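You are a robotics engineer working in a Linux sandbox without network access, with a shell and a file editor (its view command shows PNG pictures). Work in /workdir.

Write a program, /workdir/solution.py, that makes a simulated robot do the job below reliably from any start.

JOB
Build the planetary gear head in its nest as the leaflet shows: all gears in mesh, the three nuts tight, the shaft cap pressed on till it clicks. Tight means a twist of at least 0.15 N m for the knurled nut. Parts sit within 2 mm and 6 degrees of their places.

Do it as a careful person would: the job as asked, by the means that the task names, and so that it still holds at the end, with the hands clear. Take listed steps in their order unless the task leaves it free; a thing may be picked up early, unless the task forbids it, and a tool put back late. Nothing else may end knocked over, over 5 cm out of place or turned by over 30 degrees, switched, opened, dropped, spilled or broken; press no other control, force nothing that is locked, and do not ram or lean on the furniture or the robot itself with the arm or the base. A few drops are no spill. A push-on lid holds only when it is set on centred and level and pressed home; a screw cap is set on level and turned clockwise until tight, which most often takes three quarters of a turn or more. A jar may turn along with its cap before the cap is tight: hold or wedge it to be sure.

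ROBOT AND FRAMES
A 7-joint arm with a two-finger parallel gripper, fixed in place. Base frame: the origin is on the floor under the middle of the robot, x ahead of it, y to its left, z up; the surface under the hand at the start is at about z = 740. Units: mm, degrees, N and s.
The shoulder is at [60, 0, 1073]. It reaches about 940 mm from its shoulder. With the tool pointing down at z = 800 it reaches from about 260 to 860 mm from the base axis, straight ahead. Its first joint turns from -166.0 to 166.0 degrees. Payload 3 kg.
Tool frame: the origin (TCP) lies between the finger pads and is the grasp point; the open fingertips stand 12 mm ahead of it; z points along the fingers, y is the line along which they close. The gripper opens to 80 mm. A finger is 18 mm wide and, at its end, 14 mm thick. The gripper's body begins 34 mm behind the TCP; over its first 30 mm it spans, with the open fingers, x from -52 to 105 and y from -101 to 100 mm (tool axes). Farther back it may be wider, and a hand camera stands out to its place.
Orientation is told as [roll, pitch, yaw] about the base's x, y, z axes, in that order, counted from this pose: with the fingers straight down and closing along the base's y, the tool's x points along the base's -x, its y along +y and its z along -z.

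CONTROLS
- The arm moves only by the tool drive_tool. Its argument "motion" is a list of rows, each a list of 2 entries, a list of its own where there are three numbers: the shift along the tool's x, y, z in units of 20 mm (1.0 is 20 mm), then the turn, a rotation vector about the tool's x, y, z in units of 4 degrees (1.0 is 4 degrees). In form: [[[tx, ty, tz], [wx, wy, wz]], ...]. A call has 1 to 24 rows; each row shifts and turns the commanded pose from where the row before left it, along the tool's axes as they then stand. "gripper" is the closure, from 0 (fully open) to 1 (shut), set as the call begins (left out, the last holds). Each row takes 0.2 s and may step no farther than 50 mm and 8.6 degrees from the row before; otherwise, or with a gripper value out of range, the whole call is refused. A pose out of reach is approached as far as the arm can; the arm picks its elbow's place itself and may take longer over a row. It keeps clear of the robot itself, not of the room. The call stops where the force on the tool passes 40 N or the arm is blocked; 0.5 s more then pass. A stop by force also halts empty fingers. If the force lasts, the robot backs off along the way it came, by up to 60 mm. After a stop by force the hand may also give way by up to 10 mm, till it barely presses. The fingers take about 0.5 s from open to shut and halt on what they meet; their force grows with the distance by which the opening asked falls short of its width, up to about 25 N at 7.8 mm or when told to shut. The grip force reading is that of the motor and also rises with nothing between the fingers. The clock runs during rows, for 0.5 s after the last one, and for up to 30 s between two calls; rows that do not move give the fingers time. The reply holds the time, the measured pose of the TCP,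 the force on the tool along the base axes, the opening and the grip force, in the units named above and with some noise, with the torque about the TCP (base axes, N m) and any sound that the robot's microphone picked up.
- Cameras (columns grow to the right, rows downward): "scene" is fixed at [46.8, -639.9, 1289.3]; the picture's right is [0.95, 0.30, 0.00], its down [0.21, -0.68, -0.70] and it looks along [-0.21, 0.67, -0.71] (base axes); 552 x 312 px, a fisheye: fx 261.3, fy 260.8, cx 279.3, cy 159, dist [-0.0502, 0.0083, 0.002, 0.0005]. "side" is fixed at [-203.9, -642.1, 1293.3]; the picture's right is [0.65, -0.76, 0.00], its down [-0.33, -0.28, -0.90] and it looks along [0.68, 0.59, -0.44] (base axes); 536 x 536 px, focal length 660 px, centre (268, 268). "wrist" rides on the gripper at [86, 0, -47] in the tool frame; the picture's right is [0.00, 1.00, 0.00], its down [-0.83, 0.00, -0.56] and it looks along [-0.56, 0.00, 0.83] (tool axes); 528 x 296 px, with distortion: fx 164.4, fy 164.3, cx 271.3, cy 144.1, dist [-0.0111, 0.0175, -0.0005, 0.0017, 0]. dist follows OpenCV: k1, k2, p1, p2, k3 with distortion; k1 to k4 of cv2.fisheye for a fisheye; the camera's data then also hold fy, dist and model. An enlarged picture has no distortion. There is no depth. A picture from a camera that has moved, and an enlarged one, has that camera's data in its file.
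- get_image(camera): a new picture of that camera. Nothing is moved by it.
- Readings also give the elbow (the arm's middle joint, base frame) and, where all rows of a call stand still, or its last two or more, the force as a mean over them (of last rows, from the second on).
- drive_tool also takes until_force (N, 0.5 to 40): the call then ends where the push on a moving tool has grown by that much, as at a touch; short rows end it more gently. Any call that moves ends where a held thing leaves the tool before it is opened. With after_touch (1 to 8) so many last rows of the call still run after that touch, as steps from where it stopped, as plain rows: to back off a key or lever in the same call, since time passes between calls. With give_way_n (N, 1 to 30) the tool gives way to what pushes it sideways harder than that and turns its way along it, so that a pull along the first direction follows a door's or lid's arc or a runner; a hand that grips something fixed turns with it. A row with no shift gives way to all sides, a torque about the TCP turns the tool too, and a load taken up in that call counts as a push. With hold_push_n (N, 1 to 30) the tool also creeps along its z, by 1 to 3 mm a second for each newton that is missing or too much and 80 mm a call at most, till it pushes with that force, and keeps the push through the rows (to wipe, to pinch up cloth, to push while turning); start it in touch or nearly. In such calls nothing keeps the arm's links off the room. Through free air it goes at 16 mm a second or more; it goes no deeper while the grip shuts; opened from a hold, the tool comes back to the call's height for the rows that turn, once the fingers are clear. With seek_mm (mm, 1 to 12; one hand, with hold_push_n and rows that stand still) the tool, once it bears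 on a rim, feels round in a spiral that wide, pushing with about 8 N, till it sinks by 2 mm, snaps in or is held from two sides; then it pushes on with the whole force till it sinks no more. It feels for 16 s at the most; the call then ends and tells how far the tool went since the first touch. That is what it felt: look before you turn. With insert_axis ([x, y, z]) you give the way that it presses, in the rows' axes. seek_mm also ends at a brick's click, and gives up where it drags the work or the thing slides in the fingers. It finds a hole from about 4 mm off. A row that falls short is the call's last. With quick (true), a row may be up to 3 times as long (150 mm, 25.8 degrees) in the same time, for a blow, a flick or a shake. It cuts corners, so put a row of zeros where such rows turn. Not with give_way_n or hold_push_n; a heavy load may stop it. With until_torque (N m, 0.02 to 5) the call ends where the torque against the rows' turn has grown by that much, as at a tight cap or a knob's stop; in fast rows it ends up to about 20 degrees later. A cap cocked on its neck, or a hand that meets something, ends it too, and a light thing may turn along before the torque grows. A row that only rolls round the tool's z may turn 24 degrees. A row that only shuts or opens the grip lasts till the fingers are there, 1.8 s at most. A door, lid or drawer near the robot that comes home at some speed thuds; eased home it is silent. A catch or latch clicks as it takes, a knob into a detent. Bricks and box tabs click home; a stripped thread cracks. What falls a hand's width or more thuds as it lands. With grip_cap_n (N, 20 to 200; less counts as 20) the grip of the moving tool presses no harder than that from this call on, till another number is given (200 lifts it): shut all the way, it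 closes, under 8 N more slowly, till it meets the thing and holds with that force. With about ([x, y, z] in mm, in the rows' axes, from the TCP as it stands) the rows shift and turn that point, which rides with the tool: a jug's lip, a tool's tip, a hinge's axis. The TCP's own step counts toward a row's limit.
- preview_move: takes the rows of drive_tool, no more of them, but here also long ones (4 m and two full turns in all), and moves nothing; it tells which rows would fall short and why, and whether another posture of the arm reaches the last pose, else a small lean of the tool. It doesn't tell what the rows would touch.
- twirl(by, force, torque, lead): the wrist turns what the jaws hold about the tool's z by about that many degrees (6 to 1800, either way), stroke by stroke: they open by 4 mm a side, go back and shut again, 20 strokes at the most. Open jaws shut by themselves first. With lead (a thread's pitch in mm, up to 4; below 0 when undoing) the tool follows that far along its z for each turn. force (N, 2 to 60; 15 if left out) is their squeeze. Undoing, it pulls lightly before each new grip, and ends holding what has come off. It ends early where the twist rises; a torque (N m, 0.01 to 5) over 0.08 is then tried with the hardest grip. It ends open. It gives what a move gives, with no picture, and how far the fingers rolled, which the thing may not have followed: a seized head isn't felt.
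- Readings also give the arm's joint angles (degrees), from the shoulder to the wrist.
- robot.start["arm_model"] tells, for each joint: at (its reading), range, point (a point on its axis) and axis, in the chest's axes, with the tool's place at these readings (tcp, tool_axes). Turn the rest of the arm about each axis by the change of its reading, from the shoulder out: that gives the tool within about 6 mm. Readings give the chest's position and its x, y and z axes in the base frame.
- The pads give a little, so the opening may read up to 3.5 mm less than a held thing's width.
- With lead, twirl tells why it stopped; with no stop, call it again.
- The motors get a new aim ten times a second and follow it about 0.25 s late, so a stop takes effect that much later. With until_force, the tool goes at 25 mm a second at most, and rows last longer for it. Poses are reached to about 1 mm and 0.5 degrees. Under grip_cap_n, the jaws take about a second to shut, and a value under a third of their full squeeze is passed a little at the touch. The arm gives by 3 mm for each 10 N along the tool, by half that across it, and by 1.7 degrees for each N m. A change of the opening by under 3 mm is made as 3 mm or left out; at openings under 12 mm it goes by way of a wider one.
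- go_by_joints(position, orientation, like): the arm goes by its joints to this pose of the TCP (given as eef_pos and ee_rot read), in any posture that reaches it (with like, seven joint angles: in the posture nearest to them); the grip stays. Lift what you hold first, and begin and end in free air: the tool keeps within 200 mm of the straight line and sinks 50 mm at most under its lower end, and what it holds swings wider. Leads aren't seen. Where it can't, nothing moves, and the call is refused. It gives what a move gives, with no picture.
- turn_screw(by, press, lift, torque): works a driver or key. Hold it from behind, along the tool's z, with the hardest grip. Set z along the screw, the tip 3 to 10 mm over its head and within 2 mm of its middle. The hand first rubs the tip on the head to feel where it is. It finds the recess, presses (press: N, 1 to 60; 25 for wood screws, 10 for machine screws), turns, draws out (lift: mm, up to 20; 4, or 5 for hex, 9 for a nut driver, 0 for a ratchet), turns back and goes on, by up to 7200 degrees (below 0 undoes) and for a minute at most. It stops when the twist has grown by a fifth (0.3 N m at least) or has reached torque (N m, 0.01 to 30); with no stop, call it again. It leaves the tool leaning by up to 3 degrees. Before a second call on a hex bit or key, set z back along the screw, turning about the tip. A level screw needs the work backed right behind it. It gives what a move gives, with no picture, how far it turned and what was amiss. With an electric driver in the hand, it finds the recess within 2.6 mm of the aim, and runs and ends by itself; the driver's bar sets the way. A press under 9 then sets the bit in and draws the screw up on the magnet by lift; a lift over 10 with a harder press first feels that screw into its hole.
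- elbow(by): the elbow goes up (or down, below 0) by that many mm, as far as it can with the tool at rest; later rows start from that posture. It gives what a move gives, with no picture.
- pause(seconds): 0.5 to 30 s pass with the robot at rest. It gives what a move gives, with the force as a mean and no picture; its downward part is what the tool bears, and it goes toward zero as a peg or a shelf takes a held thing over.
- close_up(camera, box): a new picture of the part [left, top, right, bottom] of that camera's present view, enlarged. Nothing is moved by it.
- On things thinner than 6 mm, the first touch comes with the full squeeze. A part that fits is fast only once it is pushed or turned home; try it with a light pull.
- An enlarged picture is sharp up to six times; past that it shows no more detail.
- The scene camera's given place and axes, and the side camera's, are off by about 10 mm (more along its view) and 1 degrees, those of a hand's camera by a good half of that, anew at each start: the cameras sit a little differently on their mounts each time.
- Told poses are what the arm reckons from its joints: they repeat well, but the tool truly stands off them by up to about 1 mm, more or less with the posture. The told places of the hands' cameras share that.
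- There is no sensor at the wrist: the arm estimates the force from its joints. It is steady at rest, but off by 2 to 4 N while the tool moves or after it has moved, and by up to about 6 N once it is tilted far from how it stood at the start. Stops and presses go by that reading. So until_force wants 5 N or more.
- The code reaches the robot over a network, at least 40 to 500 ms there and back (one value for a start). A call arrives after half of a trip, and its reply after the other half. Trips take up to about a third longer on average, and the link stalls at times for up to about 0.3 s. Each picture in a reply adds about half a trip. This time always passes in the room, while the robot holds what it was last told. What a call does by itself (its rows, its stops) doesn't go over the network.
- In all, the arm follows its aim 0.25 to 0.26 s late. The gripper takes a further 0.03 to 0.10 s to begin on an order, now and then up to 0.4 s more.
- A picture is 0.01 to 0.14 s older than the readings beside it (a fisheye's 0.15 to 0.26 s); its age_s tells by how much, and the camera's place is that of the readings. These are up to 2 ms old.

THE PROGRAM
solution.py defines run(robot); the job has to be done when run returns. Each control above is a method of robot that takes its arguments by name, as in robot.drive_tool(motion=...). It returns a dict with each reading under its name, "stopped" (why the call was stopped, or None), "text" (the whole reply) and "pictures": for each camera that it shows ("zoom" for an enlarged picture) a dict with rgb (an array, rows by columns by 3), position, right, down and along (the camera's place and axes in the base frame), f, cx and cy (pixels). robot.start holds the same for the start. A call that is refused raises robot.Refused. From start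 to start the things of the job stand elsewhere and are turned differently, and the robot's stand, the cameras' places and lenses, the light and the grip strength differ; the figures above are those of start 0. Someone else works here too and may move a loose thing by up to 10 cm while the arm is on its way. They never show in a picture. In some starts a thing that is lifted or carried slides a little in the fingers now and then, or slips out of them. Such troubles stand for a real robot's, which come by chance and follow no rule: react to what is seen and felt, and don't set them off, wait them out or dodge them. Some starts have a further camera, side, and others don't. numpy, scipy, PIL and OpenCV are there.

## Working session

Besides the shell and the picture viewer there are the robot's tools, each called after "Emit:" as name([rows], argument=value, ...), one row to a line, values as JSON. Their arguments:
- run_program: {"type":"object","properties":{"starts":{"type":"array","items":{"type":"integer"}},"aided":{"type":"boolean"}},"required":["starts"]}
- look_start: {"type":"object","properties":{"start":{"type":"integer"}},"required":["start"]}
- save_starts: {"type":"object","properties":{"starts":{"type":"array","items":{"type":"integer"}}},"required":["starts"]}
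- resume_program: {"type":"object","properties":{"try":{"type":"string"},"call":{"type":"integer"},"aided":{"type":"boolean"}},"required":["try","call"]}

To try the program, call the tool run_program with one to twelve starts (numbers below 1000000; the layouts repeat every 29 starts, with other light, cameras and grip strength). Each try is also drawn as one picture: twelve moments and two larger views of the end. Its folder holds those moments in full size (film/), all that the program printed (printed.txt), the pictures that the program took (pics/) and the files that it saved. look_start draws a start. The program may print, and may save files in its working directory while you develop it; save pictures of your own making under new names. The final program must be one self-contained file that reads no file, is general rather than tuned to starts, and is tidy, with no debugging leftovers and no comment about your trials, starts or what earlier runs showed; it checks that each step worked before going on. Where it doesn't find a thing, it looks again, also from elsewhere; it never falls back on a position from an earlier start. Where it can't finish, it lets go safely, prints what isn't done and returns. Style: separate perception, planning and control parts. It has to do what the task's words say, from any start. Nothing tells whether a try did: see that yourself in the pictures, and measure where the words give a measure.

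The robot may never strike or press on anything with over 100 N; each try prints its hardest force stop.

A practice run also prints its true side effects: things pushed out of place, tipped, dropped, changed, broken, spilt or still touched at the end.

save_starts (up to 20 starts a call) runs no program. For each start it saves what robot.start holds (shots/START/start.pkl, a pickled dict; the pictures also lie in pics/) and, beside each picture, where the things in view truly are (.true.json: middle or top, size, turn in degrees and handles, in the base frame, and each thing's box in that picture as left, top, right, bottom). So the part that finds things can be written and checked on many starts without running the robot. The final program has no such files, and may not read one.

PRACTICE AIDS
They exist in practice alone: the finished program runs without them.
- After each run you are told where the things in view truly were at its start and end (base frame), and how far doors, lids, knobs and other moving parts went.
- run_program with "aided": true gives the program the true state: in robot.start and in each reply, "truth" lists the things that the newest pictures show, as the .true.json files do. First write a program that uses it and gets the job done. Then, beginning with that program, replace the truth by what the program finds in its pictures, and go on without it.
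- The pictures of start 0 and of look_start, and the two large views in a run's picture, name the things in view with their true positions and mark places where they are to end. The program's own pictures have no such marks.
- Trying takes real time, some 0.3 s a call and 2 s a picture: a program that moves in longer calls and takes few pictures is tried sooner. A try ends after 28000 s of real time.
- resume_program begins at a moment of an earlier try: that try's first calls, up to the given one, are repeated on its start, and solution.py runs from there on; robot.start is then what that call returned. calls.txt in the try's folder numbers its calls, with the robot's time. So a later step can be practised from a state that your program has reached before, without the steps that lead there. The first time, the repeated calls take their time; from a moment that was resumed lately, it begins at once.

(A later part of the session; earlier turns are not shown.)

```bash
cd /workdir && cat src/45_grasp.py
```

```text
# ======================================================================================
# Planning: grasps, seats and places to set a part down
# ======================================================================================

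@dataclass(eq=False)
class Hold:
    """How the fingers take a shape. Heights count from its foot."""
    width: float
    tips: float           # the height of the fingertips
    pinch: float          # the height of the middle of the band that they pinch
    places: list          # the hand's heading, and its offset from the shape's axis along that heading
    gap: float = 10.0     # the fingers open by so much more to take it
    slack: float = 8.0    # and by so much more to let it go
    floor: float = 0.0    # the fingers must stay above this
    aside: float = 0.0    # how far from its axis they pinch it
    along: tuple = (0,)   # when it lies, they may pinch it so much farther along its axis
    spread: float = 0.0   # their opening when they press on it
    top: float = None     # where they press on it, if not on its highest point


def every(step, first=0, offsets=(0.0,)):
    return list(product(range(first, 360, step), offsets))


PLANET_HOLD = Hold(24, 5, 8.5, every(12, first=6), slack=3)
HOLDS = {
    OUTPUT_FLANGE: Hold(6, 50, 58, every(120, 0, [STUD_CIRCLE]) + every(120, 60, [-STUD_CIRCLE]),
                        gap=18, slack=14, aside=STUD_CIRCLE, spread=24, top=17.6),
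    INPUT_FLANGE: Hold(40, 9.5, 13, every(15), floor=8, spread=24),
    TALL_RING: Hold(76, 20, 25, every(60), gap=4, slack=4, spread=62),
    SHORT_RING: Hold(76, 6, 12, every(60), gap=4, slack=4, spread=62),
    OUTPUT_CARRIER: Hold(55, 41, 49.8, every(12, offsets=(-2, 2)), top=52.3),
    STAGE_CARRIER: Hold(55, 8, 15, every(12), top=17.6),
    STEEL_PLANET: PLANET_HOLD,
    NYLON_PLANET: PLANET_HOLD,
    BEARING: Hold(32, 4, 7, every(15, offsets=(-2, 2)), spread=15),
    PINION: Hold(11.6, 23, 28, every(15), gap=12, along=(0, 11)),
    NUT: Hold(20, 8, 11.5, every(15)),
    CAP: Hold(17, 3, 7.5, every(15)),
}
FALLEN_HOLDS = {**HOLDS, INPUT_FLANGE: Hold(76, -4, 4, every(60), gap=4, slack=4)}
LEANS = (0, 8, 14, 18, 22, 26, 30, 38, -10, -18, -26, -34, -42, -47, -52, -57, -62)
BODY_CLEARANCE, NARROW_GAP = 6.0, 4.0
MISHAP_COST = 10.0
DRAG_LENGTH, HOOK_DEPTH = 45.0, 7.0
BACK_OFF = 60.0


def hold_of(thing):
    return (HOLDS if tilt_of(thing.frame) < 10 else FALLEN_HOLDS)[thing.shape]


def slides_well(thing):
    """Whether it follows a fingertip that presses on it, and neither topples nor rolls."""
    return not lies_tilted(thing.frame) and thing.shape.height < 1.5 * thing.shape.radius


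@dataclass(eq=False)
class Grip:
    """A way to take a thing: `place` as in its hold, the lean of the fingers, how much wider they open,
    and how much higher than usual they pinch it."""
    place: tuple
    lean: float
    gap: float
    lift: float = 0.0

    def tool_for(self, thing):
        hold, (heading, offset), frame = hold_of(thing), self.place, thing.frame
        if lies_tilted(frame):
            heading += bearing_of(frame[:3, 2])
            roll = wrap(bearing_of(frame[2, :2]), 120) if thing.shape.radius > STUD_CIRCLE else 0.0
            aside = hold.aside * direction(bearing_of(frame[2, :2]) - roll)
            pinch = transform(frame, aside + (hold.pinch + offset) * UP)
            tool = pose(pinch, rotation(-roll * frame[:3, 2]) @ tool_pose(pinch, heading, self.lean)[:3, :3])
        else:
            heading += yaw_of(frame)
            tool = tool_pose(transform(frame, hold.pinch * UP) + offset * direction(heading), heading, self.lean)
        tool = shifted(tool, (hold.pinch - hold.tips - FINGERTIP) * tool[:3, 2] + self.lift * UP)
        floor = thing.floor + 1.5 + hold.floor * (tilt_of(frame) < 10)
        lacking = max(0.0, floor - transform(tool, finger_points(hold.width))[:, 2].min())
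        return shifted(tool, lacking * UP + min(lacking, 4.0) * tool[:3, 2] * [1, 1, 0])

    def depth(self, thing):
        """How far the hand sinks to take the thing, from where its fingers are just above it."""
        return thing.top + 5 - transform(self.tool_for(thing), finger_points(hold_of(thing).width))[:, 2].min()


@dataclass(eq=False)
class Load:
    """A part in the hand; `grasp` is its pose in the tool frame."""
    shape: Shape
    hold: Hold
    grasp: np.ndarray
    askew: bool = False   # it is not held in its usual way, and `grasp` is only roughly right

    def at(self, tool):
        return Thing(self.shape, tool @ self.grasp)

    def tool_for(self, frame):
        return frame @ inverse(self.grasp)


def load_of(thing, tool):
    return Load(thing.shape, hold_of(thing), inverse(tool) @ thing.frame)


def body_height(tool):
    return transform(tool, BODY_POINTS)[:, 2].min()


def posture_cost(tool, bench, obstacles, opening):
    """How awkward a pose is for the arm and how near it brings the hand to things; None if it will not do."""
    if not reachable(tool) or body_height(tool) < bench.table + BODY_CLEARANCE:
        return None
    gap = obstacles.gap(swept_points(tool, hand_points(opening)))
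    if gap < 2.5:
        return None
    return (max(0.0, 10 - gap) + wrist_turn(tool) / 45 + max(0.0, stretch_of(tool) - WRIST_EASY) / 2
            + MISHAP_COST * bench.mishaps_at(tool) ** 2)


def rank_grips(thing, leans, bench, cramped=False):
    """The grips with these leans that the hand can get to, as (cost, grip), cheapest first.
    In a cramped place more headings are tried, and the hand pinches higher and keeps less room."""
    hold, obstacles = hold_of(thing), bench.obstacles(thing, cramped)
    itself, ranked, lift = Obstacles([thing]), [], 5.0 * cramped
    places = every(2) if cramped and not thing.shape.period else hold.places
    for place, lean in product(every(180, offsets=hold.along) if lies_tilted(thing.frame) else places, leans):
        tool = Grip(place, lean, hold.gap, lift).tool_for(thing)
        if not reachable(tool) or itself.gap(transform(tool, BODY_POINTS)) < 4:
            continue
        for gap in (hold.gap, NARROW_GAP):
            cost = posture_cost(tool, bench, obstacles, hold.width + gap)
            if cost is not None:
                sight = np.linspace(thing.middle, transform(raised(tool, 15), CAMERA_ON_TOOL), 16)[3:]
                cost += abs(lean) / 6 + (hold.gap - gap) + np.clip(8 - obstacles.gap(sight), 0, 8)
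                ranked.append((cost, Grip(place, lean, gap, lift)))
                break
    return sorted(ranked, key=lambda option: option[0])


def release_height(tool, opening, obstacles, margin=1.2):
    """How far above that pose the hand has to stop so as not to touch anything."""
    return max(0.0, -obstacles.headroom(swept_points(tool, hand_points(opening)), margin))


def best_seat(load, seats, obstacles):
    """Of the poses in which the part may sit, the one that the hand gets to best, as (cost, pose); or None."""
    hold, options = load.hold, []
    for seat in seats:
        tool = load.tool_for(seat)
        if reachable(tool) and wrist_turn(tool) < ROLL_SPAN - 20:
            heights = [release_height(tool, hold.width + hold.slack, obstacles, margin) for margin in (1.2, 3.0)]
            options.append((heights[0] + 0.3 * heights[1] + wrist_turn(tool) / 60, seat))
    return min(options, key=lambda option: option[0], default=None)


def plan_straight_grip(thing, seats, bench):
    """The grip from straight above that suits both the thing's place and its seat; or None."""
    if tilt_of(thing.frame) > 10:
        return None
    obstacles, options, known = bench.obstacles(without=thing), [], {}
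    for cost, grip in rank_grips(thing, [0], bench)[:30]:
        kind = grip.place if thing.shape.period else grip.place[1]
        if kind not in known:
            known[kind] = best_seat(load_of(thing, grip.tool_for(thing)), seats, obstacles)
        if known[kind]:
            options.append((cost + known[kind][0], grip))
    return min(options, key=lambda option: option[0], default=(0, None))[1]


def set_down_pose(load, tilt, heading, spot):
    """The tool pose at that heading that stands the load on the spot, tilted along the heading.
    A load that is held askew is put down as it hangs."""
    tool = tool_pose(spot, heading)
    if not load.askew:
        axis = TOOL_DOWN @ load.grasp[:3, 2]
        turned = np.degrees(np.arctan2(axis[0], axis[2]))
        tool = tool_pose(spot, heading, turned - np.copysign(tilt, turned))
        wanted = rotation(np.copysign(tilt, turned) * direction(heading + 90)) @ UP
        tool = pose(spot, rotation(np.degrees(np.cross(load.at(tool).frame[:3, 2], wanted))) @ tool[:3, :3])
    thing = load.at(tool)
    return shifted(tool, spot - [*thing.middle[:2], thing.floor])


@dataclass
class Release:
    """How a load is let go on a table: at which tilt and how high above it, and the rest that it then falls to."""
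    tilt: float = 0.0
    height: float = 0.0
    rest: float = 0.0
    cost: float = 0.0

    @property
    def back_off(self):
        """How far the hand draws back along its fingers, to be out of the way of a part that topples."""
        return BACK_OFF * (self.tilt - self.rest > 30)


def best_release(load):
    """The release by which the load comes to lie as nearly upright as can be; or None."""
    shape, options = load.shape, []
    for tilt, height in product(range(0, 130, 4), (0, 10, 20)):
        rest, *others = {shape.falls_to(tilt + error) for error in (-6, 6)}
        tool = set_down_pose(load, tilt, 0.0, height * UP)
        fingers = transform(tool, finger_points(load.hold.width))
        if not others and body_height(tool) > BODY_CLEARANCE and fingers[:, 2].min() > -3:
            options.append(Release(tilt, height, rest, rest + abs(tilt - rest) / 2 + lean_of(tool) / 12 + 2 * height))
    return min(options, key=lambda option: option.cost, default=None)


def plan_moving_grip(thing, bench):
    """A grip with which the thing can be set down elsewhere, more upright if it lies. Gives (cost, grip), or None."""
    options, releases, tilt = [], {}, tilt_of(thing.frame)
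    grips = rank_grips(thing, LEANS, bench)
    if not grips and not slides_well(thing):
        grips = rank_grips(thing, range(-64, 40), bench, cramped=True)
    for cost, grip in grips:
        kind = (grip.place if lies_tilted(thing.frame) else None, grip.lean)
        if kind not in releases:
            releases[kind] = best_release(load_of(thing, grip.tool_for(thing)))
        if releases[kind]:
            no_better = releases[kind].rest > max(1, tilt - 15)
            options.append((cost + releases[kind].cost + 100 * no_better, grip))
    return min(options, key=lambda option: option[0], default=None)


def free_spots(shape, near, bench):
    """Places on the mat, in easy reach and with room round them, the best first."""
    spots = plan_grid(bench.nest, np.arange(-150, 200, 20.0), np.arange(-500, 501, 20.0)).reshape(-1, 3)
    spots = spots[np.abs(np.linalg.norm((spots - SHOULDER)[:, :2], axis=1) - EASY_RADIUS) < 130]
    rooms = [np.linalg.norm((spots - thing.middle)[:, :2], axis=1) - thing.shape.radius - thing.shape.height / 3
             for thing in bench.fixed + bench.loose]
    rooms += [[block.gap(spot[None]) - 50 for spot in spots] for block in bench.blocks]
    room = np.min(rooms, axis=0) - shape.radius
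    order = np.argsort(np.linalg.norm(spots - near, axis=1) / 20 - np.minimum(room, 60))
    return spots[order[room[order] > 5]]


def plan_set_down(load, release, start, bench):
    """The tool pose that has the load ready for that release, on a free place of the mat."""
    opening, obstacles, options = load.hold.width + load.hold.gap, bench.obstacles(), []
    for spot in free_spots(load.shape, start[:3, 3], bench)[::3]:
        for heading in azimuth_of(spot) + np.arange(-105, 196, 15):
            tool = set_down_pose(load, release.tilt, heading, spot + release.height * UP)
            costs = [posture_cost(shifted(tool, -back * tool[:3, 2]), bench, obstacles, opening)
                     for back in {0, release.back_off}]
            if None not in costs:
                options.append((max(costs) + abs(split_pose(tool)[0] - split_pose(start)[0]) / 90, tool))
        if any(cost < 4 for cost, _ in options):
            break
    if not options:
        raise Trouble("there is no free place to set the part down")
    return min(options, key=lambda option: option[0])[1]


def plan_rough_grip(thing, bench):
    """For a thing that lies where the hand has no room across it: the opening and the pose that pinch its top
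    lengthwise. Or None."""
    points, tips = thing.points(), max(thing.top - 12, thing.floor + 1.5)
    obstacles, options = bench.obstacles(without=thing), []
    for heading in bearing_of(thing.frame[:3, 2]) + np.array([90, 270]):
        level = upright(thing.middle, heading)
        band = transform(inverse(level), points[points[:, 2] > tips - 6])
        ends = band[np.abs(band[:, 0]) < 13, 1]
        tool = tool_pose([*transform(level, [0, (ends.min() + ends.max()) / 2, 0])[:2], tips + FINGERTIP], heading)
        cost = posture_cost(tool, bench, obstacles, round(np.ptp(ends)) + 9)
        if cost is not None and np.ptp(ends) + 9 <= FULL_OPENING:
            options.append((cost, (round(np.ptp(ends)) + 9, tool)))
    return min(options, key=lambda option: option[0], default=(0, None))[1]


def drag_ways(thing, bench):
    """The shifts by which a thing can slide over the table, as (cost, shift), the one to the best place first."""
    obstacles, points, ways = bench.obstacles(without=thing), thing.points() + 2 * UP, []
    least = min(obstacles.gap(points), 1.0) - 0.5
    for shift in DRAG_LENGTH * direction(np.arange(0, 360, 20)):
        gaps = [obstacles.gap(points + share * shift) for share in (0.1, 0.3, 0.65, 1.0)]
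        if min(gaps) > least and bench.spans(thing.middle + 2 * shift):
            ways.append((abs(level_distance(thing.middle + shift, SHOULDER) - EASY_RADIUS) / 4 - gaps[-1], shift))
    return sorted(ways, key=lambda way: way[0])


def fingertip_pose(point, axes, side):
    """The pose with these axes that has a fingertip's lowest part on the point: that of the left or right
    finger of the open hand, or with `side` 0 that of the shut fingers."""
    half_tip = np.array([8.0, 6.0 if side else 13.0])
    tip = [0, side * (FULL_OPENING / 2 + 7)] - half_tip * np.clip(axes[2, :2] / 0.15, -1, 1)
    return pose(point - axes @ [*tip, FINGERTIP], axes)


@dataclass
class Drag:
    """How a thing is drawn over the table: from that pose the fingertip sinks by `depth` at the most, and shifts."""
    opening: float
    tool: np.ndarray
    depth: float
    shift: np.ndarray


def catch_points(thing, shift, hooked):
    """Where a fingertip may start from to draw the thing by that shift: low behind its top, or just above it."""
    hold, stands = HOLDS[thing.shape], tilt_of(thing.frame) < 10
    top = thing.floor + hold.top if stands and hold.top else thing.top
    points = thing.points()
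    middle = np.array([*points[points[:, 2] > top - HOOK_DEPTH, :2].mean(0), top])
    if hooked:
        lowered = middle - min(HOOK_DEPTH, top - thing.floor - 7) * UP
        return lowered - np.arange(0, thing.shape.radius + 24, 2)[:, None] * unit(shift)
    return np.array([middle + unit(shift) * (hold.spread / 2 + 7 if stands and hold.spread else 3) + 2 * UP])


def drag_starts(points, lean, itself, table):
    """The openings and poses with that lean in which a fingertip is at the first of the points that has room."""
    for heading, side in product(azimuth_of(points[0]) + np.arange(0, 360, 15), (0, -1, 1)):
        tool = fingertip_pose(points[0], lean @ tool_pose(UP, heading)[:3, :3], side)
        opening = FULL_OPENING * abs(side)
        hand = transform(tool, hand_points(opening))
        if hand[:, 2].min() > table + 5 and reachable(tool):
            step = next((step for step in points - points[0] if itself.gap(hand + step + UP) > 0.5), None)
            if step is not None:
                yield opening, shifted(tool, step)


def plan_drag(thing, bench):
    """The way to draw a thing that the fingers cannot get round to a better place."""
    obstacles, itself, azimuth = bench.obstacles(without=thing), Obstacles([thing]), azimuth_of(thing.middle)
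    leans = sorted(product(range(-20, 57, 4), range(-40, 41, 8)), key=lambda lean: np.hypot(*lean))
    hooks = (False, True) if slides_well(thing) else (True, False)
    for hooked, (outward, aside), (_, shift) in product(hooks, leans, drag_ways(thing, bench)[:3]):
        lean, options = rotation(aside * direction(azimuth) - outward * direction(azimuth + 90)), []
        for opening, tool in drag_starts(catch_points(thing, shift, hooked), lean, itself, bench.table):
            costs = [posture_cost(shifted(tool, share * shift - 2 * UP), bench, obstacles, opening) for share in (0, 1)]
            if None not in costs:
                options.append((sum(costs) + opening / FULL_OPENING, Drag(opening, tool, 2 if hooked else 8, shift)))
        if options:
            return min(options, key=lambda option: option[0])[1]
    raise Trouble(f"the hand cannot get at the {thing.shape.name}")


def plan_press(point, opening, heading, obstacles):
    """The pose in which the fingertips lie on that point with the hand clear of all else."""
    options = []
    for turn, offset in product(range(0, 360, 10), (0.0, -2.0, 2.0)):
        tool = tool_pose(point + FINGERTIP * UP + offset * direction(heading + turn), heading + turn)
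        if reachable(tool) and wrist_turn(tool) < ROLL_SPAN - 20:
            heights = [release_height(raised(tool, 1.5), opening, obstacles, margin) for margin in (1.2, 3.0)]
            options.append((3 * heights[0] + 0.3 * heights[1] + abs(wrap(turn)) / 120 + abs(offset) / 4, tool))
    return min(options, key=lambda option: option[0])[1]


def overhangs_nest(thing, bench):
    """Whether a loose thing reaches into the room that the gear head needs."""
    points = thing.points() - bench.base[:3, 3]
    return bool(np.any((np.hypot(points[:, 0], points[:, 1]) < NEST_RADIUS + 6) & (points[:, 2] > -1)))


# ======================================================================================
# Planning: the steps of the leaflet
# ======================================================================================

@dataclass(eq=False)
class Step:
    """One part to build in. Heights count from the foot of the output flange, or from the part's seat."""
    shape: Shape
    height: float        # of its seat
    entry: float         # it first meets the gear head so far above its seat
    rest: float = 0.0    # it stops so far above its seat until it is pressed or turned home
    wiggle: float = 3.0  # it may be turned by so much either way to find its way in
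    place: int = 0       # which of three pins or studs it goes on
    push_fit: bool = False
    nudge: bool = False  # it is started with a light push before it is let go


STEPS = [
    Step(OUTPUT_FLANGE, 0.0, 6.0, wiggle=1.5),
    Step(BEARING, 11.0, 7.0, rest=5.5, wiggle=0, push_fit=True),
    Step(OUTPUT_CARRIER, -25.0, 46.0, wiggle=0),
    Step(TALL_RING, 8.0, 64.5, wiggle=1.5),
    *(Step(STEEL_PLANET, 27.3, 11.7, wiggle=8, place=pin) for pin in range(3)),
    Step(STAGE_CARRIER, 27.3, 12.0, wiggle=14),
    Step(SHORT_RING, 39.0, 33.5, wiggle=1.5),
    *(Step(NYLON_PLANET, 44.9, 13.1, wiggle=8, place=pin) for pin in range(3)),
    Step(PINION, 44.8, 12.1, wiggle=16),
    Step(INPUT_FLANGE, 58.0, 34.0, wiggle=1.5),
    *(Step(NUT, 66.0, 6.5, rest=6.0, wiggle=0, place=stud) for stud in range(3)),
    Step(BEARING, 69.0, 23.0, rest=19.7, wiggle=0, push_fit=True, nudge=True),
    Step(CAP, 80.9, 11.4, rest=10.0, wiggle=0, push_fit=True, nudge=True),
]


def seats_of(step, base, pins):
    """All poses in which the step's part is rightly seated; `pins` is the pose of the top carrier's pins."""
    shape, place = step.shape, np.zeros(3)
    if shape in (STEEL_PLANET, NYLON_PLANET):
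        pins = inverse(base) @ pins
        angle = wrap(yaw_of(pins), 120) + 120 * step.place
        place = (pins[:3, 3] + PIN_CIRCLE * direction(angle)) * [1, 1, 0]
        yaws = angle * (1 - RING_TEETH / PLANET_TEETH) + np.arange(0, 360, shape.period)
    elif shape in (OUTPUT_CARRIER, STAGE_CARRIER):
        yaws = [stud + turn for stud in (0, 120, 240) for turn in (0, -4, 4, -8, 8)]
    else:
        place = STUD_CIRCLE * direction(120 * step.place) if shape is NUT else place
        yaws = range(0, 360, shape.period or 5)
    return [base @ upright(place + step.height * UP, yaw) for yaw in yaws]
```

```bash
cd /workdir && cat src/40_plan.py; sed -n 292,306p src/60_job.py; cat exp/trace.py exp/which.py exp/quick.py
```

```text
# ======================================================================================
# Planning: reach, clearance and ways
# ======================================================================================

SHOULDER = np.array([60.0, 0.0, 1073.0])
WRIST_BEHIND, WRIST_ASIDE = 207.0, 88.0
WRIST_NEAREST, WRIST_EASY, WRIST_FARTHEST = 228.0, 706.0, 716.0
EASY_RADIUS = 510.0
UPPER_ARM, FOREARM, FOREARM_KINK = 326.6, 392.8, 12.1
ROLL_MIDDLE, ROLL_SPAN, WIDEST_TWIST, LEAST_BEND = -45.0, 150.0, 80.0, -24.0
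TRAVEL_MARGIN, TRAVEL_HEADROOM = 16.0, 12.0
TRAVEL_STEP, RISE_STEP, SINK_STEP = 30.0, 16.0, 10.0


def azimuth_of(point):
    return bearing_of(point - SHOULDER)


@dataclass
class Posture:
    """The place of the wrist, and the angles of the arm's last three joints."""
    wrist: np.ndarray
    twist: float
    bend: float
    roll: float


def arm_posture(tool):
    """The arm at this pose with its elbow up."""
    axis = tool[:3, 2]
    behind = tool[:3, 3] - WRIST_BEHIND * axis
    outward = direction(azimuth_of(behind))
    for _ in range(4):
        reach = behind - WRIST_ASIDE * outward - SHOULDER
        stretch, ahead, left = np.linalg.norm(reach), *direction(bearing_of(reach) + np.array([0, 90]))
        spread = np.clip((stretch ** 2 + FOREARM ** 2 - UPPER_ARM ** 2) / (2 * stretch * FOREARM), -1, 1)
        pitch = np.arcsin(reach[2] / stretch) - np.arccos(spread) - np.radians(FOREARM_KINK)
        forearm = np.cos(pitch) * ahead + np.sin(pitch) * UP
        across = np.cross(forearm, axis)
        hinge = unit(np.copysign(1, across @ left) * across + 0.03 * left)
        outward = unit(np.cross(axis, hinge))
    twist, bend, roll = np.degrees([np.arccos(np.clip(hinge @ left, -1, 1)), np.arctan2(across @ hinge, forearm @ axis),
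                                    np.arctan2(outward @ tool[:3, 1], -outward @ tool[:3, 0])])
    return Posture(behind - WRIST_ASIDE * outward, twist, bend, ROLL_MIDDLE + wrap(roll - ROLL_MIDDLE))


def stretch_of(tool):
    """How far the arm must stretch from the shoulder to the wrist for this pose."""
    return float(np.linalg.norm(arm_posture(tool).wrist - SHOULDER))


def wrist_turn(tool):
    """How far the last joint stands from the middle of its range."""
    return abs(arm_posture(tool).roll - ROLL_MIDDLE)


def split_pose(tool):
    """A tool pose as its heading, counted from the arm's azimuth, and the tilt laid over that."""
    across = np.cross(-UP, tool[:3, 2])
    tilt = unit(across) * np.degrees(np.arctan2(np.linalg.norm(across), -tool[2, 2]))
    heading = heading_of(pose(axes=rotation(-tilt) @ tool[:3, :3])) - azimuth_of(tool[:3, 3])
    roll = arm_posture(tool).roll
    return wrap(heading + roll) - roll, tilt


def lean_of(tool):
    return 180 - tilt_of(tool)


def reachable(tool, farthest=WRIST_FARTHEST):
    """With the wrist nearly straight, the arm may leave the twist to its last joint, which needs room for it."""
    posture = arm_posture(tool)
    roll = abs(posture.roll - ROLL_MIDDLE) + posture.twist * (abs(posture.bend) < 25)
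    return (WRIST_NEAREST <= np.linalg.norm(posture.wrist - SHOULDER) <= farthest
            and posture.twist < WIDEST_TWIST and posture.bend > LEAST_BEND and roll <= ROLL_SPAN)


def leaned_into_reach(tool):
    """The pose, leaned towards or away from the robot by as little as its reach needs."""
    across = direction(azimuth_of(tool[:3, 3]) + 90) * (1 if stretch_of(tool) < WRIST_NEAREST else -1)
    for lean in range(46):
        leaned = pose(tool[:3, 3], rotation(lean * across) @ tool[:3, :3])
        if WRIST_NEAREST <= stretch_of(leaned) <= WRIST_FARTHEST:
            return leaned
    return tool


def box_points(box, step, flanks=False):
    """Points on the edges and the front face of a box, and if asked for on its flanks too."""
    ticks = [np.linspace(low, high, int(np.ceil((high - low) / step)) + 1) for low, high in box]
    grid = np.stack(np.meshgrid(*ticks), -1).reshape(-1, 3)
    sides = (grid == np.array(box)[:, 0]) | (grid == np.array(box)[:, 1])
    return grid[(sides.sum(1) >= 2) | (grid[:, 2] == box[2][1]) | (sides[:, :2].any(1) & flanks)]


@cache
def finger_points(opening):
    return np.concatenate([box_points(box, 4) for box in hand_boxes(opening)[:6]])


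WRIST_BOX = ((-55, 55), (-55, 55), (-290, -130))
BODY_POINTS = np.concatenate([box_points(box, 6) for box in hand_boxes(0)[6:7] + hand_boxes(0)[10:]]
                             + [box_points(box, 11, flanks=True) for box in hand_boxes(0)[7:10] + [WRIST_BOX]])


@cache
def hand_points(opening):
    """Points on the hand and the wrist, in the tool frame."""
    return np.concatenate([finger_points(opening), BODY_POINTS])


def swept_points(tool, points):
    """The hand's points at that pose, with points along the underside of the forearm."""
    wrist = arm_posture(tool).wrist
    along = wrist + np.arange(0, 241, 40)[:, None] * unit(SHOULDER - wrist)
    sides = 65 * np.array([-UP, direction(azimuth_of(wrist) + 90), direction(azimuth_of(wrist) - 90)])
    return np.concatenate([transform(tool, points), (along[:, None] + sides).reshape(-1, 3)])


def line(start, end, step, turn=8.0):
    """Poses at even steps on the straight way to `end`."""
    swing = rotation_vector(start[:3, :3].T @ end[:3, :3])
    shift = end[:3, 3] - start[:3, 3]
    count = int(np.ceil(max(1, np.linalg.norm(shift) / step, np.linalg.norm(swing) / turn)))
    return [pose(start[:3, 3] + shift * share, start[:3, :3] @ rotation(swing * share))
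            for share in np.arange(1, count + 1) / count]


def arc(start, end, height, dip):
    """Poses on a level way round the robot, drawn in towards it by `dip` in the middle."""
    ends = []
    for tool in (start, end):
        heading, tilt = split_pose(tool)
        ends.append(np.array([azimuth_of(tool[:3, 3]), level_distance(tool[:3, 3], SHOULDER), heading, *tilt]))
    change = ends[1] - ends[0]
    length = np.hypot(np.radians(change[0]) * max(ends[0][1], ends[1][1]), abs(change[1]) + 2 * dip)
    turn = np.hypot(change[0] + change[2], np.linalg.norm(change[3:]))
    poses = []
    for share in np.linspace(0, 1, 1 + int(np.ceil(max(1, length / TRAVEL_STEP, turn / 7.5)))):
        azimuth, radius, heading, *tilt = ends[0] + share * change
        place = SHOULDER + max(radius - dip * np.sin(np.pi * share), min(radius, 340)) * direction(azimuth)
        level = tool_pose([*place[:2], height], azimuth + heading)
        poses.append(leaned_into_reach(pose(level[:3, 3], rotation(tilt) @ level[:3, :3])))
    return poses


def plan_way(start, end, points, bench):
    """Two lists of poses: one takes the hand's points up and across all obstacles, the other down to `end`."""
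    obstacles = bench.obstacles()
    ways = []
    for dip in (0, 90, 180):
        height = max(start[2, 3], end[2, 3])
        for _ in range(6):
            across = arc(start, end, height, dip)
            clouds = [swept_points(tool, points) for tool in across]
            lacking = TRAVEL_HEADROOM - min(min(obstacles.headroom(cloud, TRAVEL_MARGIN),
                                                cloud[:, 2].min() - bench.loose_top) for cloud in clouds)
            if lacking <= 0:
                ways.append((height + dip / 3, across))
                break
            height += lacking + 0.5
        if ways and ways[0][0] < max(start[2, 3], end[2, 3], bench.table + 200) + 1:
            break
    if not ways:
        raise Trouble("there is no free way for the arm")
    across = min(ways, key=lambda way: way[0])[1]
    rise = [leaned_into_reach(tool) for tool in line(start, across[0], RISE_STEP)]
    sink = [leaned_into_reach(tool) for tool in line(across[-1], end, SINK_STEP)[:-1]] + [end]
    return in_rows(start, rise + rise[-1:] + across[1:]), in_rows(across[-1], sink)


def in_rows(start, poses):
    """The poses, with more put between those that are too far apart for one row."""
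    rows = [start]
    for tool in poses:
        rows += line(rows[-1], tool, TRAVEL_STEP * 1.3, 8.4)
    return rows[1:]


def overview(azimuth, bench, radius=400.0):
    """A pose high over the near part of the table."""
    return tool_pose([*(SHOULDER + radius * direction(azimuth))[:2], bench.table + 340], azimuth)


def camera_over(point, heading, lean):
    """The tool pose that has the camera at that point."""
    tool = tool_pose([0, 0, 0], heading, lean)
    return shifted(tool, point - transform(tool, CAMERA_ON_TOOL))


def in_free_air(tool, bench, obstacles):
    cloud = swept_points(tool, hand_points(FULL_OPENING))
    return cloud[:, 2].min() > bench.loose_top + 4 and obstacles.gap(cloud) > 12


def bench_cells(bench):
    """Points all over the part of the table that can be reached."""
    cells = plan_grid(bench.nest, np.arange(-200, 440, 40.0), np.arange(-600, 601, 40.0)).reshape(-1, 3)
    distances = np.linalg.norm((cells - SHOULDER)[:, :2], axis=1)
    free = [all(block.gap(cell[None]) > 0 for block in bench.blocks) for cell in cells]
    return cells[(distances > 200) & (distances < 920) & free]


def covered(cells, tool, bench):
    """Which cells the camera has in good view from that pose."""
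    eye = transform(tool, CAMERA_ON_TOOL)
    rays = unit(cells - eye)
    across, down, along = (rays @ tool[:3, :3] @ CAMERA_AXES).T
    good = (rays[:, 2] < -0.76) & (np.abs(across) < 1.25 * along) & (down > -0.68 * along) & (down < 0.24 * along)
    for block in bench.blocks:
        good &= ~block.hides(cells, eye, 0.0)
    return good


def widest_look(cells, height, start, bench):
    """The pose, with the camera so high over the table, that shows the most of these cells; or None."""
    options = []
    for cell in cells[::max(1, len(cells) // 40)]:
        azimuth = azimuth_of(cell)
        distance = level_distance(cell, SHOULDER)
        place = cell + direction(azimuth) * (np.clip(distance, 330, 760) - distance)
        for heading in azimuth + np.arange(-90, 181, 45):
            tool = camera_over(place + height * UP, heading, -20.0)
            if reachable(tool, WRIST_EASY):
                effort = (abs(split_pose(tool)[0] - split_pose(start)[0]) / 2000
                          + level_distance(tool[:3, 3], start[:3, 3]) / 3000)
                options.append((covered(cells, tool, bench).sum() * (1 - effort), tool))
    obstacles = bench.obstacles()
    for gain, tool in sorted(options, key=lambda option: -option[0]):
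        if gain > 0 and not bench.mishaps_at(tool) and in_free_air(tool, bench, obstacles):
            return tool
    return None


def next_look(cells, near, height, start, bench):
    """As `widest_look`, but the cells near that point, if one is given, come first."""
    close = cells[:0] if near is None else cells[np.linalg.norm((cells - near)[:, :2], axis=1) < 130]
    tool = widest_look(close, height, start, bench)
    return widest_look(cells, height, start, bench) if tool is None else tool


def in_view(points, tool, bench):
    """Whether the camera has all the points in its picture from that pose, with no block in the way."""
    eye = transform(tool, CAMERA_ON_TOOL)
    across, down, along = ((points - eye) @ tool[:3, :3] @ CAMERA_AXES).T
    inside = (np.abs(across) < 1.4 * along) & (down > -0.82 * along) & (down < 0.3 * along)
    return inside.all() and not any(block.hides(points, eye, 0.0).any() for block in bench.blocks)


def look_pose(points, heading, height, bench):
    """A pose that shows the points from as nearly above as can be, at about that heading and height."""
    middle, obstacles = points.mean(0) * [1, 1, 0], bench.obstacles()
    options = product((0, 30, -30, 60, -60, 90, -90, 135, -135, 180), (5, 25, 50, 90, 140), (0, -20, 20), (0, 50, 110))
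    for turn, back, lean, higher in sorted(options, key=lambda option: (np.abs(option) / [50, 40, 15, 50]).sum()):
        eye = middle - back * direction(heading + turn) + (bench.table + height + higher) * UP
        tool = camera_over(eye, heading + turn, lean)
        if (reachable(tool, WRIST_EASY) and not bench.mishaps_at(tool) and in_view(points, tool, bench)
                and in_free_air(tool, bench, obstacles)):
            return tool
    raise Trouble("there is no pose from which the camera could see that place")
            return
        opening, tool = rough
        arm.open_to(opening)
        arm.travel(raised(tool, 18))
        if arm.feel(18, 8.0, 3.0) and arm.tool[2, 3] > tool[2, 3] + 4:
            raise Trouble(f"the fingers met something on their way to the {thing.shape.name}")
        arm.shut()
        if arm.opening < LEAST_OPENING:
            raise Trouble(f"the fingers did not get hold of the {thing.shape.name}")
        self.bench.loose.remove(thing)
        arm.load = replace(load_of(thing, arm.tool), askew=True)
        arm.rise(14, 3.5)
        self.set_down()

    def drag(self, thing):
import sys as _sys, functools as _ft
_G=globals(); _ctx={}; _rec=[]
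def _d(x):
    if isinstance(x,Thing): return x.shape.name+' '+describe(x.frame)
    if isinstance(x,Shape): return x.name
    if isinstance(x,Step): return '%s/%d'%(x.shape.name,x.place)
    if isinstance(x,Grip): return 'grip%s lean %d gap %d'%(tuple(round(float(p),1) for p in x.place),x.lean,x.gap)
    if isinstance(x,np.ndarray) and x.shape==(4,4): return describe(x)
    if isinstance(x,(tuple,list)): return '('+', '.join(_d(y) for y in x[:4])+')' if len(x)<5 else '[%d]'%len(x)
    if isinstance(x,(float,np.floating)): return '%.2f'%x
    if isinstance(x,View): return 'view'
    if callable(x): return 'fn'
    return str(x)[:60]
def _wrap(owner,name,pre=False,post=None):
    fn=owner[name] if isinstance(owner,dict) else getattr(owner,name)
    @_ft.wraps(fn)
    def w(*a,**k):
        args=a if isinstance(owner,dict) else a[1:]
        if pre: log('>',name,*[_d(x) for x in args])
        try: r=fn(*a,**k)
        except Trouble as e:
            if pre: log('!',name,e)
            raise
        if post: post(r,*a)
        return r
    if isinstance(owner,dict): owner[name]=w
    else: setattr(owner,name,w)
def _pack(v): return (cv2.imencode('.png',v.rgb)[1].tobytes(),dict(position=v.told[:3,3],right=v.told[:3,0],down=v.told[:3,1],along=v.told[:3,2],f=v.focal[0],fy=v.focal[1],cx=v.centre[0]+.5,cy=v.centre[1]+.5,dist=v.lens),v.tool,v.opening,_ctx['camera'].mount.copy())
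def _keep(tag,views,*extra):
    b=_ctx['bench']; T=lambda L:[(t.shape.name,t.frame) for t in L]
    with open('rec.pkl','ab') as f: pickle.dump((tag,_shots[0],[_pack(v) for v in views],extra,dict(table=b.table,nest=b.nest,fixed=T(b.fixed),loose=T(b.loose),wanted=[s.name for s in b.wanted],blocks=[(k.normals,k.offsets) for k in b.blocks],mat=_ctx['scout'].mat)),f)
def _rel(f): return describe(inverse(_ctx['bench'].base)@f)
def _p_identify(r,v,mat,b,patch,exp=None):
    who=_sys._getframe(2).f_code.co_name; log('  identify',who,patch.mean(0)[:2],'->',_d(r))
    if who!='scan' or r is None or _ctx.get('late'): shot('id '+who,v,[(r.shape,r.frame)] if r else [])
    _keep('identify',[v],patch,r and (r.shape.name,r.frame))
def _p_measure(r,t,vs,bl): log('  measure',_d(r[0]),'moved',(r[0][:3,3]-t.position),'score %.2f'%r[1]); shot('measure',vs[-1],[(t.shape,r[0])],bl); _keep('measure',vs,t.shape.name,t.frame)
def _p_held(r,sh,f,v):
    g0,g1=inverse(v.tool)@f,inverse(v.tool)@r[0]; log('  held',sh.name,g1[:3,3],'change',g1[:3,3]-g0[:3,3],rotation_vector(g1[:3,:3]@g0[:3,:3].T),'score %.2f'%r[1],'phase %.1f'%tooth_phase(v,r[0]) if sh.period==24 else ''); shot('held',v,[(sh,r[0])]); _keep('held',[v],sh.name,f)
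def _p_seated(r,sh,seat,v,hi,bl): log('  seated',sh.name,describe(inverse(seat)@r[0]),'score %.2f'%r[1]); shot('seated',v,[(sh,r[0])],bl); _keep('seated',[v],sh.name,seat,hi)
def _p_pins(r,p,n,v,bl): log('  pins',n,_rel(r)); _keep('pins',[v],p,n)
def _p_cal(r,vs,n,m): log('  cal',r[0],describe(r[1]),['%.2f'%agreement(NEST,r[1],[v]) for v in vs],[(inverse(r[1])@refine(NEST,r[1],[v],[1,1,1,0,0,1]))[:3,3].round(1).tolist() for v in vs]); _keep('cal',vs,n)
def _p_refine(r,sh,f,vs,*a):
    if _sys._getframe(2).f_code.co_name=='fit_gripped':
        g0,g1=inverse(vs[0].tool)@f,inverse(vs[0].tool)@r; log('  shut',g1[:3,3],'change',g1[:3,3]-g0[:3,3],rotation_vector(g1[:3,:3]@g0[:3,:3].T),'score %.2f'%agreement(sh,r,vs),'phase %.1f'%tooth_phase(vs[0],r) if sh.period==24 else ''); shot('shut',vs[0],[(sh,r)]); _keep('shut',vs,sh.name,f)
_wrap(_G,'identify',post=_p_identify); _wrap(_G,'measure',post=_p_measure); _wrap(_G,'fit_held',post=_p_held); _wrap(_G,'fit_seated',post=_p_seated); _wrap(_G,'fit_pins',post=_p_pins); _wrap(_G,'calibrate',post=_p_cal); _wrap(_G,'refine',post=_p_refine)
_wrap(_G,'new_patches',post=lambda r,v,*a:(log('  patches',len(r)),shot('scan',v),_keep('scan',[v])))
_wrap(_G,'find_leaflet',post=lambda r,v,m,n:log('  leaflet',r and (describe(inverse(n)@r[0]),r[1])))
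_wrap(_G,'vanished',post=lambda r,*a:r and log('  vanished',_d(r)))
_wrap(Handler,'plan_grip',post=lambda r,s,t,seats:log('  plan',_d(r),r[0] and 'heading %.0f'%heading_of(r[0].tool_for(t))))
for _n in ('hover','pick','drag','set_down','work_free'): _wrap(Handler,_n,pre=True)
for _n in ('survey','touch_nest','look_closely'): _wrap(Scout,_n,pre=True)
for _n in ('insert','recover','finish'): _wrap(Builder,_n,pre=True)
_wrap(Handler,'take_off',pre=True); _wrap(Arm,'tighten',post=lambda r,*a:log('  TWIST',r))
_wrap(Builder,'press_home',pre=True,post=lambda r,*a:log('  pressed',r))
def _p_low(r,a,*x):
    if _ctx['bench'].nest is not None: log('     tips %.1f'%(a.tool[2,3]-12-_ctx['bench'].base[2,3]),'load '+_rel(a.load.at(a.tool).frame) if a.load else '')
TORQUE=False; _wrap(Arm,'feel',post=_p_low); _wrap(Arm,'press',post=_p_low)
_inst=Builder.install
def _install(s,step):
    _ctx['late']=True; log('==== STEP',_d(step),'call',s.arm.robot.n,'real %.0f'%(time.time()-_t0))
    if STEPS.index(step)>=STOP_AT: raise Trouble('stop')
    return _inst(s,step)
Builder.install=_install
_si=Scout.__init__
def _sinit(s,arm,camera,bench): _si(s,arm,camera,bench); _ctx.update(scout=s,camera=camera,bench=bench)
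Scout.__init__=_sinit
_print=print
def print(*a): log('PRINT',*a)
STOP_AT=99; _run=run; _t0=time.time()
def run(robot):
    try: _run(Spy(robot))
    except Exception: log(traceback.format_exc())
    log('END real %.0f cpu %.0f'%(time.time()-_t0,time.process_time()))
_STARTS={0: [529.5, -5.7, 1018.7], 1: [171.5, 331.9, 1097.9], 2: [539.8, -126.9, 1070.2], 3: [371.4, 130.8, 1062.8], 4: [500.0, -66.8, 1073.3], 5: [498.5, -12.3, 1028.8], 6: [402.1, 271.2, 1023.7], 7: [340.5, -250.6, 1081.8], 8: [202.4, 361.1, 1097.1], 9: [217.2, 427.3, 994.5], 10: [17.1, 476.4, 1046.6], 11: [257.1, 452.6, 994.6], 12: [391.8, 168.1, 1069.7], 13: [401.8, -149.4, 1079.6], 14: [74.7, 398.4, 992.3], 15: [166.6, 343.5, 1051.2], 16: [382.4, 75.3, 1062.5], 17: [362.6, -266.9, 997.4], 18: [276.6, 419.4, 1027.8], 19: [398.7, 276.4, 1023.1], 20: [402.8, -51.9, 1014.2], 21: [336.8, -348.9, 1087.3], 22: [405.4, 267.1, 1041.3], 23: [386.6, -43.1, 1079.0], 24: [-16.4, 436.8, 1019.0], 25: [434.3, 65.0, 1074.4], 26: [355.2, 433.3, 1049.8], 27: [444.3, 59.8, 1092.4], 28: [265.0, 479.2, 1043.5], 29: [428.2, -120.4, 1062.8], 30: [36.4, 427.6, 995.0], 31: [404.5, -79.4, 1060.8]}
def which_start(robot): return min(_STARTS,key=lambda s:np.linalg.norm(np.array(_STARTS[s])-robot.start['eef_pos']))
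_bring=Builder.bring; _finish=Builder.finish
def _qbring(s,step):
    if STEPS.index(step)<14: return _bring(s,step)
    s.handler.clear_nest(); s.handler.fetch(step.shape,s.seats(step))
    choice=best_seat(s.arm.load,s.seats(step),s.bench.obstacles()); log('  QUICK seat',choice and choice[0])
    s.arm.travel(raised(s.arm.load.tool_for(choice[1]),step.entry+10)); s.handler.look_at_load()
    s.handler.set_down(); s.bench.fixed.append(s.bench.loose.pop()); s.bench.wanted.remove(step.shape)
def _qfinish(s,step):
    if STEPS.index(step)<14: return _finish(s,step)
Builder.bring=_qbring; Builder.finish=_qfinish
```

```bash
cd /workdir && cat tools/drops.py; python3 tools/drops.py 28 2>&1 | cut -c1-220 | tail -70; cat exp/harness.py | head -80
```

```text
import glob,re,sys,numpy as np
for f in sorted(glob.glob('/workdir/runs/0[2-9]*_start*/out.txt')):
    if int(f.split('/')[-2][:3])<int(sys.argv[1]): continue
    L=open(f).read().split('\n'); nest=None; last=None; tg=None; step=''
    for i,l in enumerate(L):
        m=re.match(r'  cal .*\] \[([-\d.]+) ([-\d.]+) [\d.]+\] yaw',l)
        if m: nest=np.array([float(m[1]),float(m[2])])
        if l.startswith('==== STEP'): step=l[10:].split(' call')[0]
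        m=re.match(r' +[#.](\d+) .* t(\d+) \[([^\]]*)\]',l)
        if m:
            last=(int(m[1]),int(m[2]),np.array(m[3].split(),float))
            if 'gripp=1 ' in l: tg=last
        if l.startswith('PRINT') and 'slipped' in l and nest is not None:
            print(f.split('/')[-2],step,'call',last[0],'dt',last[1]-tg[1],'to nest %.0f'%np.linalg.norm(last[2][:2]-nest),'z',last[2][2],'from %.0f'%np.linalg.norm(tg[2][:2]-nest))
028_start0 tall ring gear/0 call 181 dt 4 to nest 53 z 893.8 from 128
028_start7 output carrier/0 call 162 dt 3 to nest 140 z 872.6 from 140
029_start0 bearing/0 call 118 dt 14 to nest 2 z 811.9 from 124
029_start21 steel planet gear/2 call 269 dt 3 to nest 425 z 824.7 from 425
030_start21 tall ring gear/0 call 193 dt 3 to nest 263 z 856.6 from 263
030_start21 knurled nut/0 call 555 dt 5 to nest 167 z 799.0 from 89
030_start21 knurled nut/1 call 601 dt 1 to nest 200 z 775.0 from 200
030_start7 nylon planet gear/1 call 654 dt 8 to nest 25 z 880.8 from 182
031_start0 knurled nut/0 call 290 dt 4 to nest 274 z 879.5 from 325
031_start21 short ring gear/0 call 409 dt 4 to nest 357 z 874.8 from 357
031_start3 knurled nut/0 call 320 dt 5 to nest 192 z 880.7 from 279
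031_start3 knurled nut/0 call 387 dt 5 to nest 160 z 840.9 from 144
037_start0 short ring gear/0 call 308 dt 1 to nest 203 z 772.3 from 203
037_start0 short ring gear/0 call 329 dt 3 to nest 195 z 841.3 from 195
037_start0 bearing/0 call 688 dt 3 to nest 419 z 818.2 from 419
037_start21 knurled nut/0 call 538 dt 5 to nest 112 z 838.1 from 89
037_start21 knurled nut/1 call 614 dt 6 to nest 45 z 880.6 from 192
037_start21 knurled nut/1 call 674 dt 5 to nest 72 z 900.1 from 217
037_start3 steel planet gear/1 call 256 dt 3 to nest 271 z 822.4 from 271
037_start3 steel planet gear/2 call 302 dt 1 to nest 441 z 771.5 from 441
037_start62 output carrier/0 call 175 dt 3 to nest 315 z 846.3 from 315
037_start7 nylon planet gear/1 call 386 dt 6 to nest 101 z 876.5 from 358
038_start104 short ring gear/0 call 401 dt 4 to nest 190 z 840.0 from 190
038_start110 stage carrier/0 call 307 dt 4 to nest 202 z 876.1 from 202
038_start110 input pinion/0 call 496 dt 3 to nest 488 z 853.1 from 488
038_start110 knurled nut/1 call 616 dt 11 to nest 183 z 880.4 from 187
038_start110 knurled nut/1 call 639 dt 3 to nest 380 z 831.7 from 380
038_start110 knurled nut/1 call 658 dt 3 to nest 196 z 800.8 from 196
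038_start110 knurled nut/2 call 792 dt 3 to nest 289 z 801.5 from 290
039_start118 steel planet gear/2 call 310 dt 6 to nest 253 z 875.6 from 434
039_start118 nylon planet gear/1 call 433 dt 3 to nest 261 z 826.0 from 261
039_start118 input pinion/0 call 502 dt 4 to nest 92 z 830.1 from 92
039_start120 output carrier/0 call 203 dt 4 to nest 107 z 846.3 from 107
039_start120 output carrier/0 call 246 dt 22 to nest 1 z 821.0 from 191
039_start120 stage carrier/0 call 396 dt 5 to nest 191 z 871.5 from 215
039_start128 nylon planet gear/2 call 474 dt 2 to nest 476 z 829.6 from 475
039_start142 output carrier/0 call 152 dt 2 to nest 142 z 810.3 from 142
039_start142 stage carrier/0 call 327 dt 4 to nest 95 z 871.8 from 109
039_start142 stage carrier/0 call 407 dt 3 to nest 195 z 878.0 from 195
041_start251 bearing/0 call 104 dt 5 to nest 70 z 876.0 from 233
041_start251 stage carrier/0 call 303 dt 4 to nest 293 z 835.5 from 293
import pickle, base64, zlib, time, traceback, json
np.set_printoptions(precision=2,suppress=True,linewidth=200)
STATE=None; CALL0=0; TORQUE=False
_out=None
def log(*a):
    global _out
    if _out is None: _out=open('out.txt','w')
    _out.write(' '.join(str(x) for x in a)+'\n'); _out.flush()
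def describe(f): return '[%.2f %.2f %.2f] yaw %.1f tilt %.1f'%(*f[:3,3],yaw_of(f),tilt_of(f))
class Spy:
    def __init__(s,robot): s._r=robot; s.n=CALL0; s.start=robot.start; s.Refused=robot.Refused
    def __getattr__(s,name):
        fn=getattr(s._r,name)
        def call(**kw):
            r=fn(**kw); s.n+=1; s.last=r
            if 'eef_pos' in r:
                k={a:b for a,b in kw.items() if a!='motion'}
                extra=[l for l in r['text'].split('\n') if l.split(':')[0] not in ('t','eef_pos','ee_rot','force','mean force','wrist_torque','grip_width','grip_force','joint angles','elbow','chest position','chest axes','stops so far') and not l.startswith('joints allow')]
                extra=[l.replace('the force on the tool changed by as much as was asked; the call ended there','TOUCH')[:230] for l in extra]
                log(('   #' if k or extra else '    .')+('%d %s n%d %s t%.0f %s %s F%s w%.1f g%.0f J3=%.0f J7=%.0f '%(s.n,name[:5],len(kw.get('motion',[])),' '.join('%s=%.3g'%(a[:5],b) if np.isscalar(b) else a for a,b in k.items()),r['t'],r['eef_pos'],r['ee_rot'],[round(x) for x in r.get('mean force',r['force'])],r['grip_width'],r['grip_force'],r['joint angles'][2],r['joint angles'][6])).replace(',','')+('Tz=%.2f '%r['wrist_torque'][2] if TORQUE else '')+' | '.join(extra))
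            return r
        return call
def overlay(view,items,sc=1.0,blockers=()):
    im=cv2.resize(view.rgb,None,fx=sc,fy=sc,interpolation=cv2.INTER_CUBIC)
    for shape,frame in items:
        p,t=outline(shape,frame,view,blockers)
        for q in (view.project(transform(frame,p)) if len(p) else []):
            q=((q+0.5)*sc-0.5).round().astype(int)
            if 0<=q[0]<im.shape[1]-1 and 0<=q[1]<im.shape[0]-1: im[q[1]:q[1]+1,q[0]:q[0]+2]=(255,0,0)
    return im
_shots=[0]
def shot(name,view,items=(),blockers=()):
    im=overlay(view,items,1.0,blockers); _shots[0]+=1; text='%d %s'%(_shots[0],name)
    cv2.putText(im,text,(3,13),0,0.45,(0,0,0),3); cv2.putText(im,text,(3,13),0,0.45,(255,255,0),1)
    cv2.imwrite('s%03d.jpg'%_shots[0],im[...,::-1],[1,93]); log('  shot',text)
```

```bash
cd /workdir && cat tools/dev.py tools/ed.py tools/build.py && nproc && free -g | head -2 && ls runs/028_start0 runs/030_start7 | grep -v jpg; grep -n "truth" -r exp/*.py | head
```

```text
import glob, json, pickle, os, sys, time
src=''.join(open(f).read() for f in sorted(glob.glob('/workdir/src/*.py')))
open('/tmp/_all.py','w').write(src)
exec(compile(src,'/tmp/_all.py','exec'))
np.set_printoptions(precision=2,suppress=True,linewidth=170)
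def old_view(e,mount=np.zeros(6)):
    return View(e[1],pose(e[2],e[3]),e[5] if len(e)>5 else 80,mount)
def overlay(view,items,sc=1.0,blockers=(),crop=None):
    im=cv2.resize(view.rgb,None,fx=sc,fy=sc,interpolation=cv2.INTER_CUBIC)
    for shape,frame in items:
        p,t=outline(shape,frame,view,blockers)
        for q in view.project(transform(frame,p)):
            q=((q+0.5)*sc-0.5).round().astype(int)
            if 0<=q[0]<im.shape[1]-1 and 0<=q[1]<im.shape[0]-1: im[q[1]:q[1]+(2 if sc>1.4 else 1),q[0]:q[0]+(2 if sc>1.4 else 1)]=(255,0,0)
    return im
def label(im,text):
    im=np.ascontiguousarray(im); cv2.putText(im,text,(3,13),0,0.45,(0,0,0),3); cv2.putText(im,text,(3,13),0,0.45,(255,255,0),1); return im
def grid(ims,cols,out='/workdir/view/a.png'):
    H=max(i.shape[0] for i in ims); W=max(i.shape[1] for i in ims)
    o=[cv2.copyMakeBorder(i,0,H-i.shape[0],0,W-i.shape[1],0) for i in ims]
    while len(o)%cols: o.append(np.zeros_like(o[0]))
    cv2.imwrite(out,np.vstack([np.hstack(o[i:i+cols]) for i in range(0,len(o),cols)])[...,::-1])
def describe(f): return '[%.2f %.2f %.2f] yaw %.1f tilt %.1f'%(*f[:3,3],yaw_of(f),tilt_of(f))
def load(run,s):
    state,rec=pickle.load(open('/workdir/runs/%03d_start%d/rec.pkl'%(run,s),'rb'))
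    mount=state['mount'] if state else np.zeros(6)
    return state,[(tag,View(dict(rgb=rgb,**p),tool,op,mount),extra) for tag,rgb,p,tool,op,extra in rec]

SHAPES={s.name:s for s in list(globals().values()) if isinstance(s,Shape)}
class Rec: pass
def records(run,s=None,tags=None):
    d=glob.glob('/workdir/runs/%03d_start%s'%(run,'*' if s is None else s))[0]
    with open(d+'/rec.pkl','rb') as f:
        while True:
            try: tag,shot,views,extra,b=pickle.load(f)
            except EOFError: return
            if tags and tag not in tags: continue
            r=Rec(); r.tag,r.shot,r.extra,r.mat,r.dir=tag,shot,extra,b['mat'],d
            r.views=[View(dict(rgb=cv2.imdecode(np.frombuffer(v[0],np.uint8),1),**v[1]),v[2],v[3],v[4]) for v in views]; r.mount=views[0][4]
            T=lambda L:[Thing(SHAPES[n],f) for n,f in L]
            blocks=[]
            for n,o in b['blocks']:
                k=Block.__new__(Block); k.normals,k.offsets=n,o; blocks.append(k)
            r.bench=Bench(b['table'],b['nest'],blocks,T(b['fixed']),T(b['loose']),[SHAPES[n] for n in b['wanted']])
            yield r
def cropped(view,items,pts,sc=3,blockers=()):
    im=overlay(view,items,sc,blockers); q=view.project(pts)*sc
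    lo=np.maximum(q.min(0),0).astype(int); hi=q.max(0).astype(int)
    return im[lo[1]:hi[1],lo[0]:hi[0]]
def sub(p,a,b):
    p='/workdir/src/'+p if '/' not in p else p
    s=open(p).read(); assert s.count(a)==1,(p,a[:70],s.count(a)); open(p,'w').write(s.replace(a,b))
def between(p,a,b,new):
    p='/workdir/src/'+p if '/' not in p else p
    s=open(p).read(); assert s.count(a)==1,(p,a,s.count(a)); i=s.index(a); j=s.index(b,i) if b else len(s); open(p,'w').write(s[:i]+new+s[j:])
import sys, glob, base64, pickle, zlib
src=''.join(open(f).read() for f in sorted(glob.glob('/workdir/src/*.py')))
args=sys.argv[1:]
if args:
    src+='\n\n'+open('/workdir/exp/harness.py').read()
    for a in args:
        if a.endswith('.pkl'): src+='\nSTATE=%r\n'%base64.b64encode(zlib.compress(open(a,'rb').read()))
        elif a.endswith('.py'): src+='\n\n'+open(a).read()
        else: src+='\n'+a+'\n'
open('/workdir/solution.py','w').write(src); compile(src,'solution.py','exec'); print('built',len(src.splitlines()),'lines')
2
               total        used        free      shared  buff/cache   available
Mem:               3           0           3           0           0           3
runs/028_start0:
calls.txt
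film
film.png
out.txt
pics
printed.txt
rec.pkl
solution.py

runs/030_start7:
calls.txt
film
film.png
out.txt
pics
printed.txt
rec.pkl
solution.py
exp/e4.py:17:        r=x.robot.last; T=r.get('truth'); T=T['things'] if isinstance(T,dict) else T
exp/e4.py:25:    log(json.dumps(x.robot.last.get('truth'))[:1500])
```

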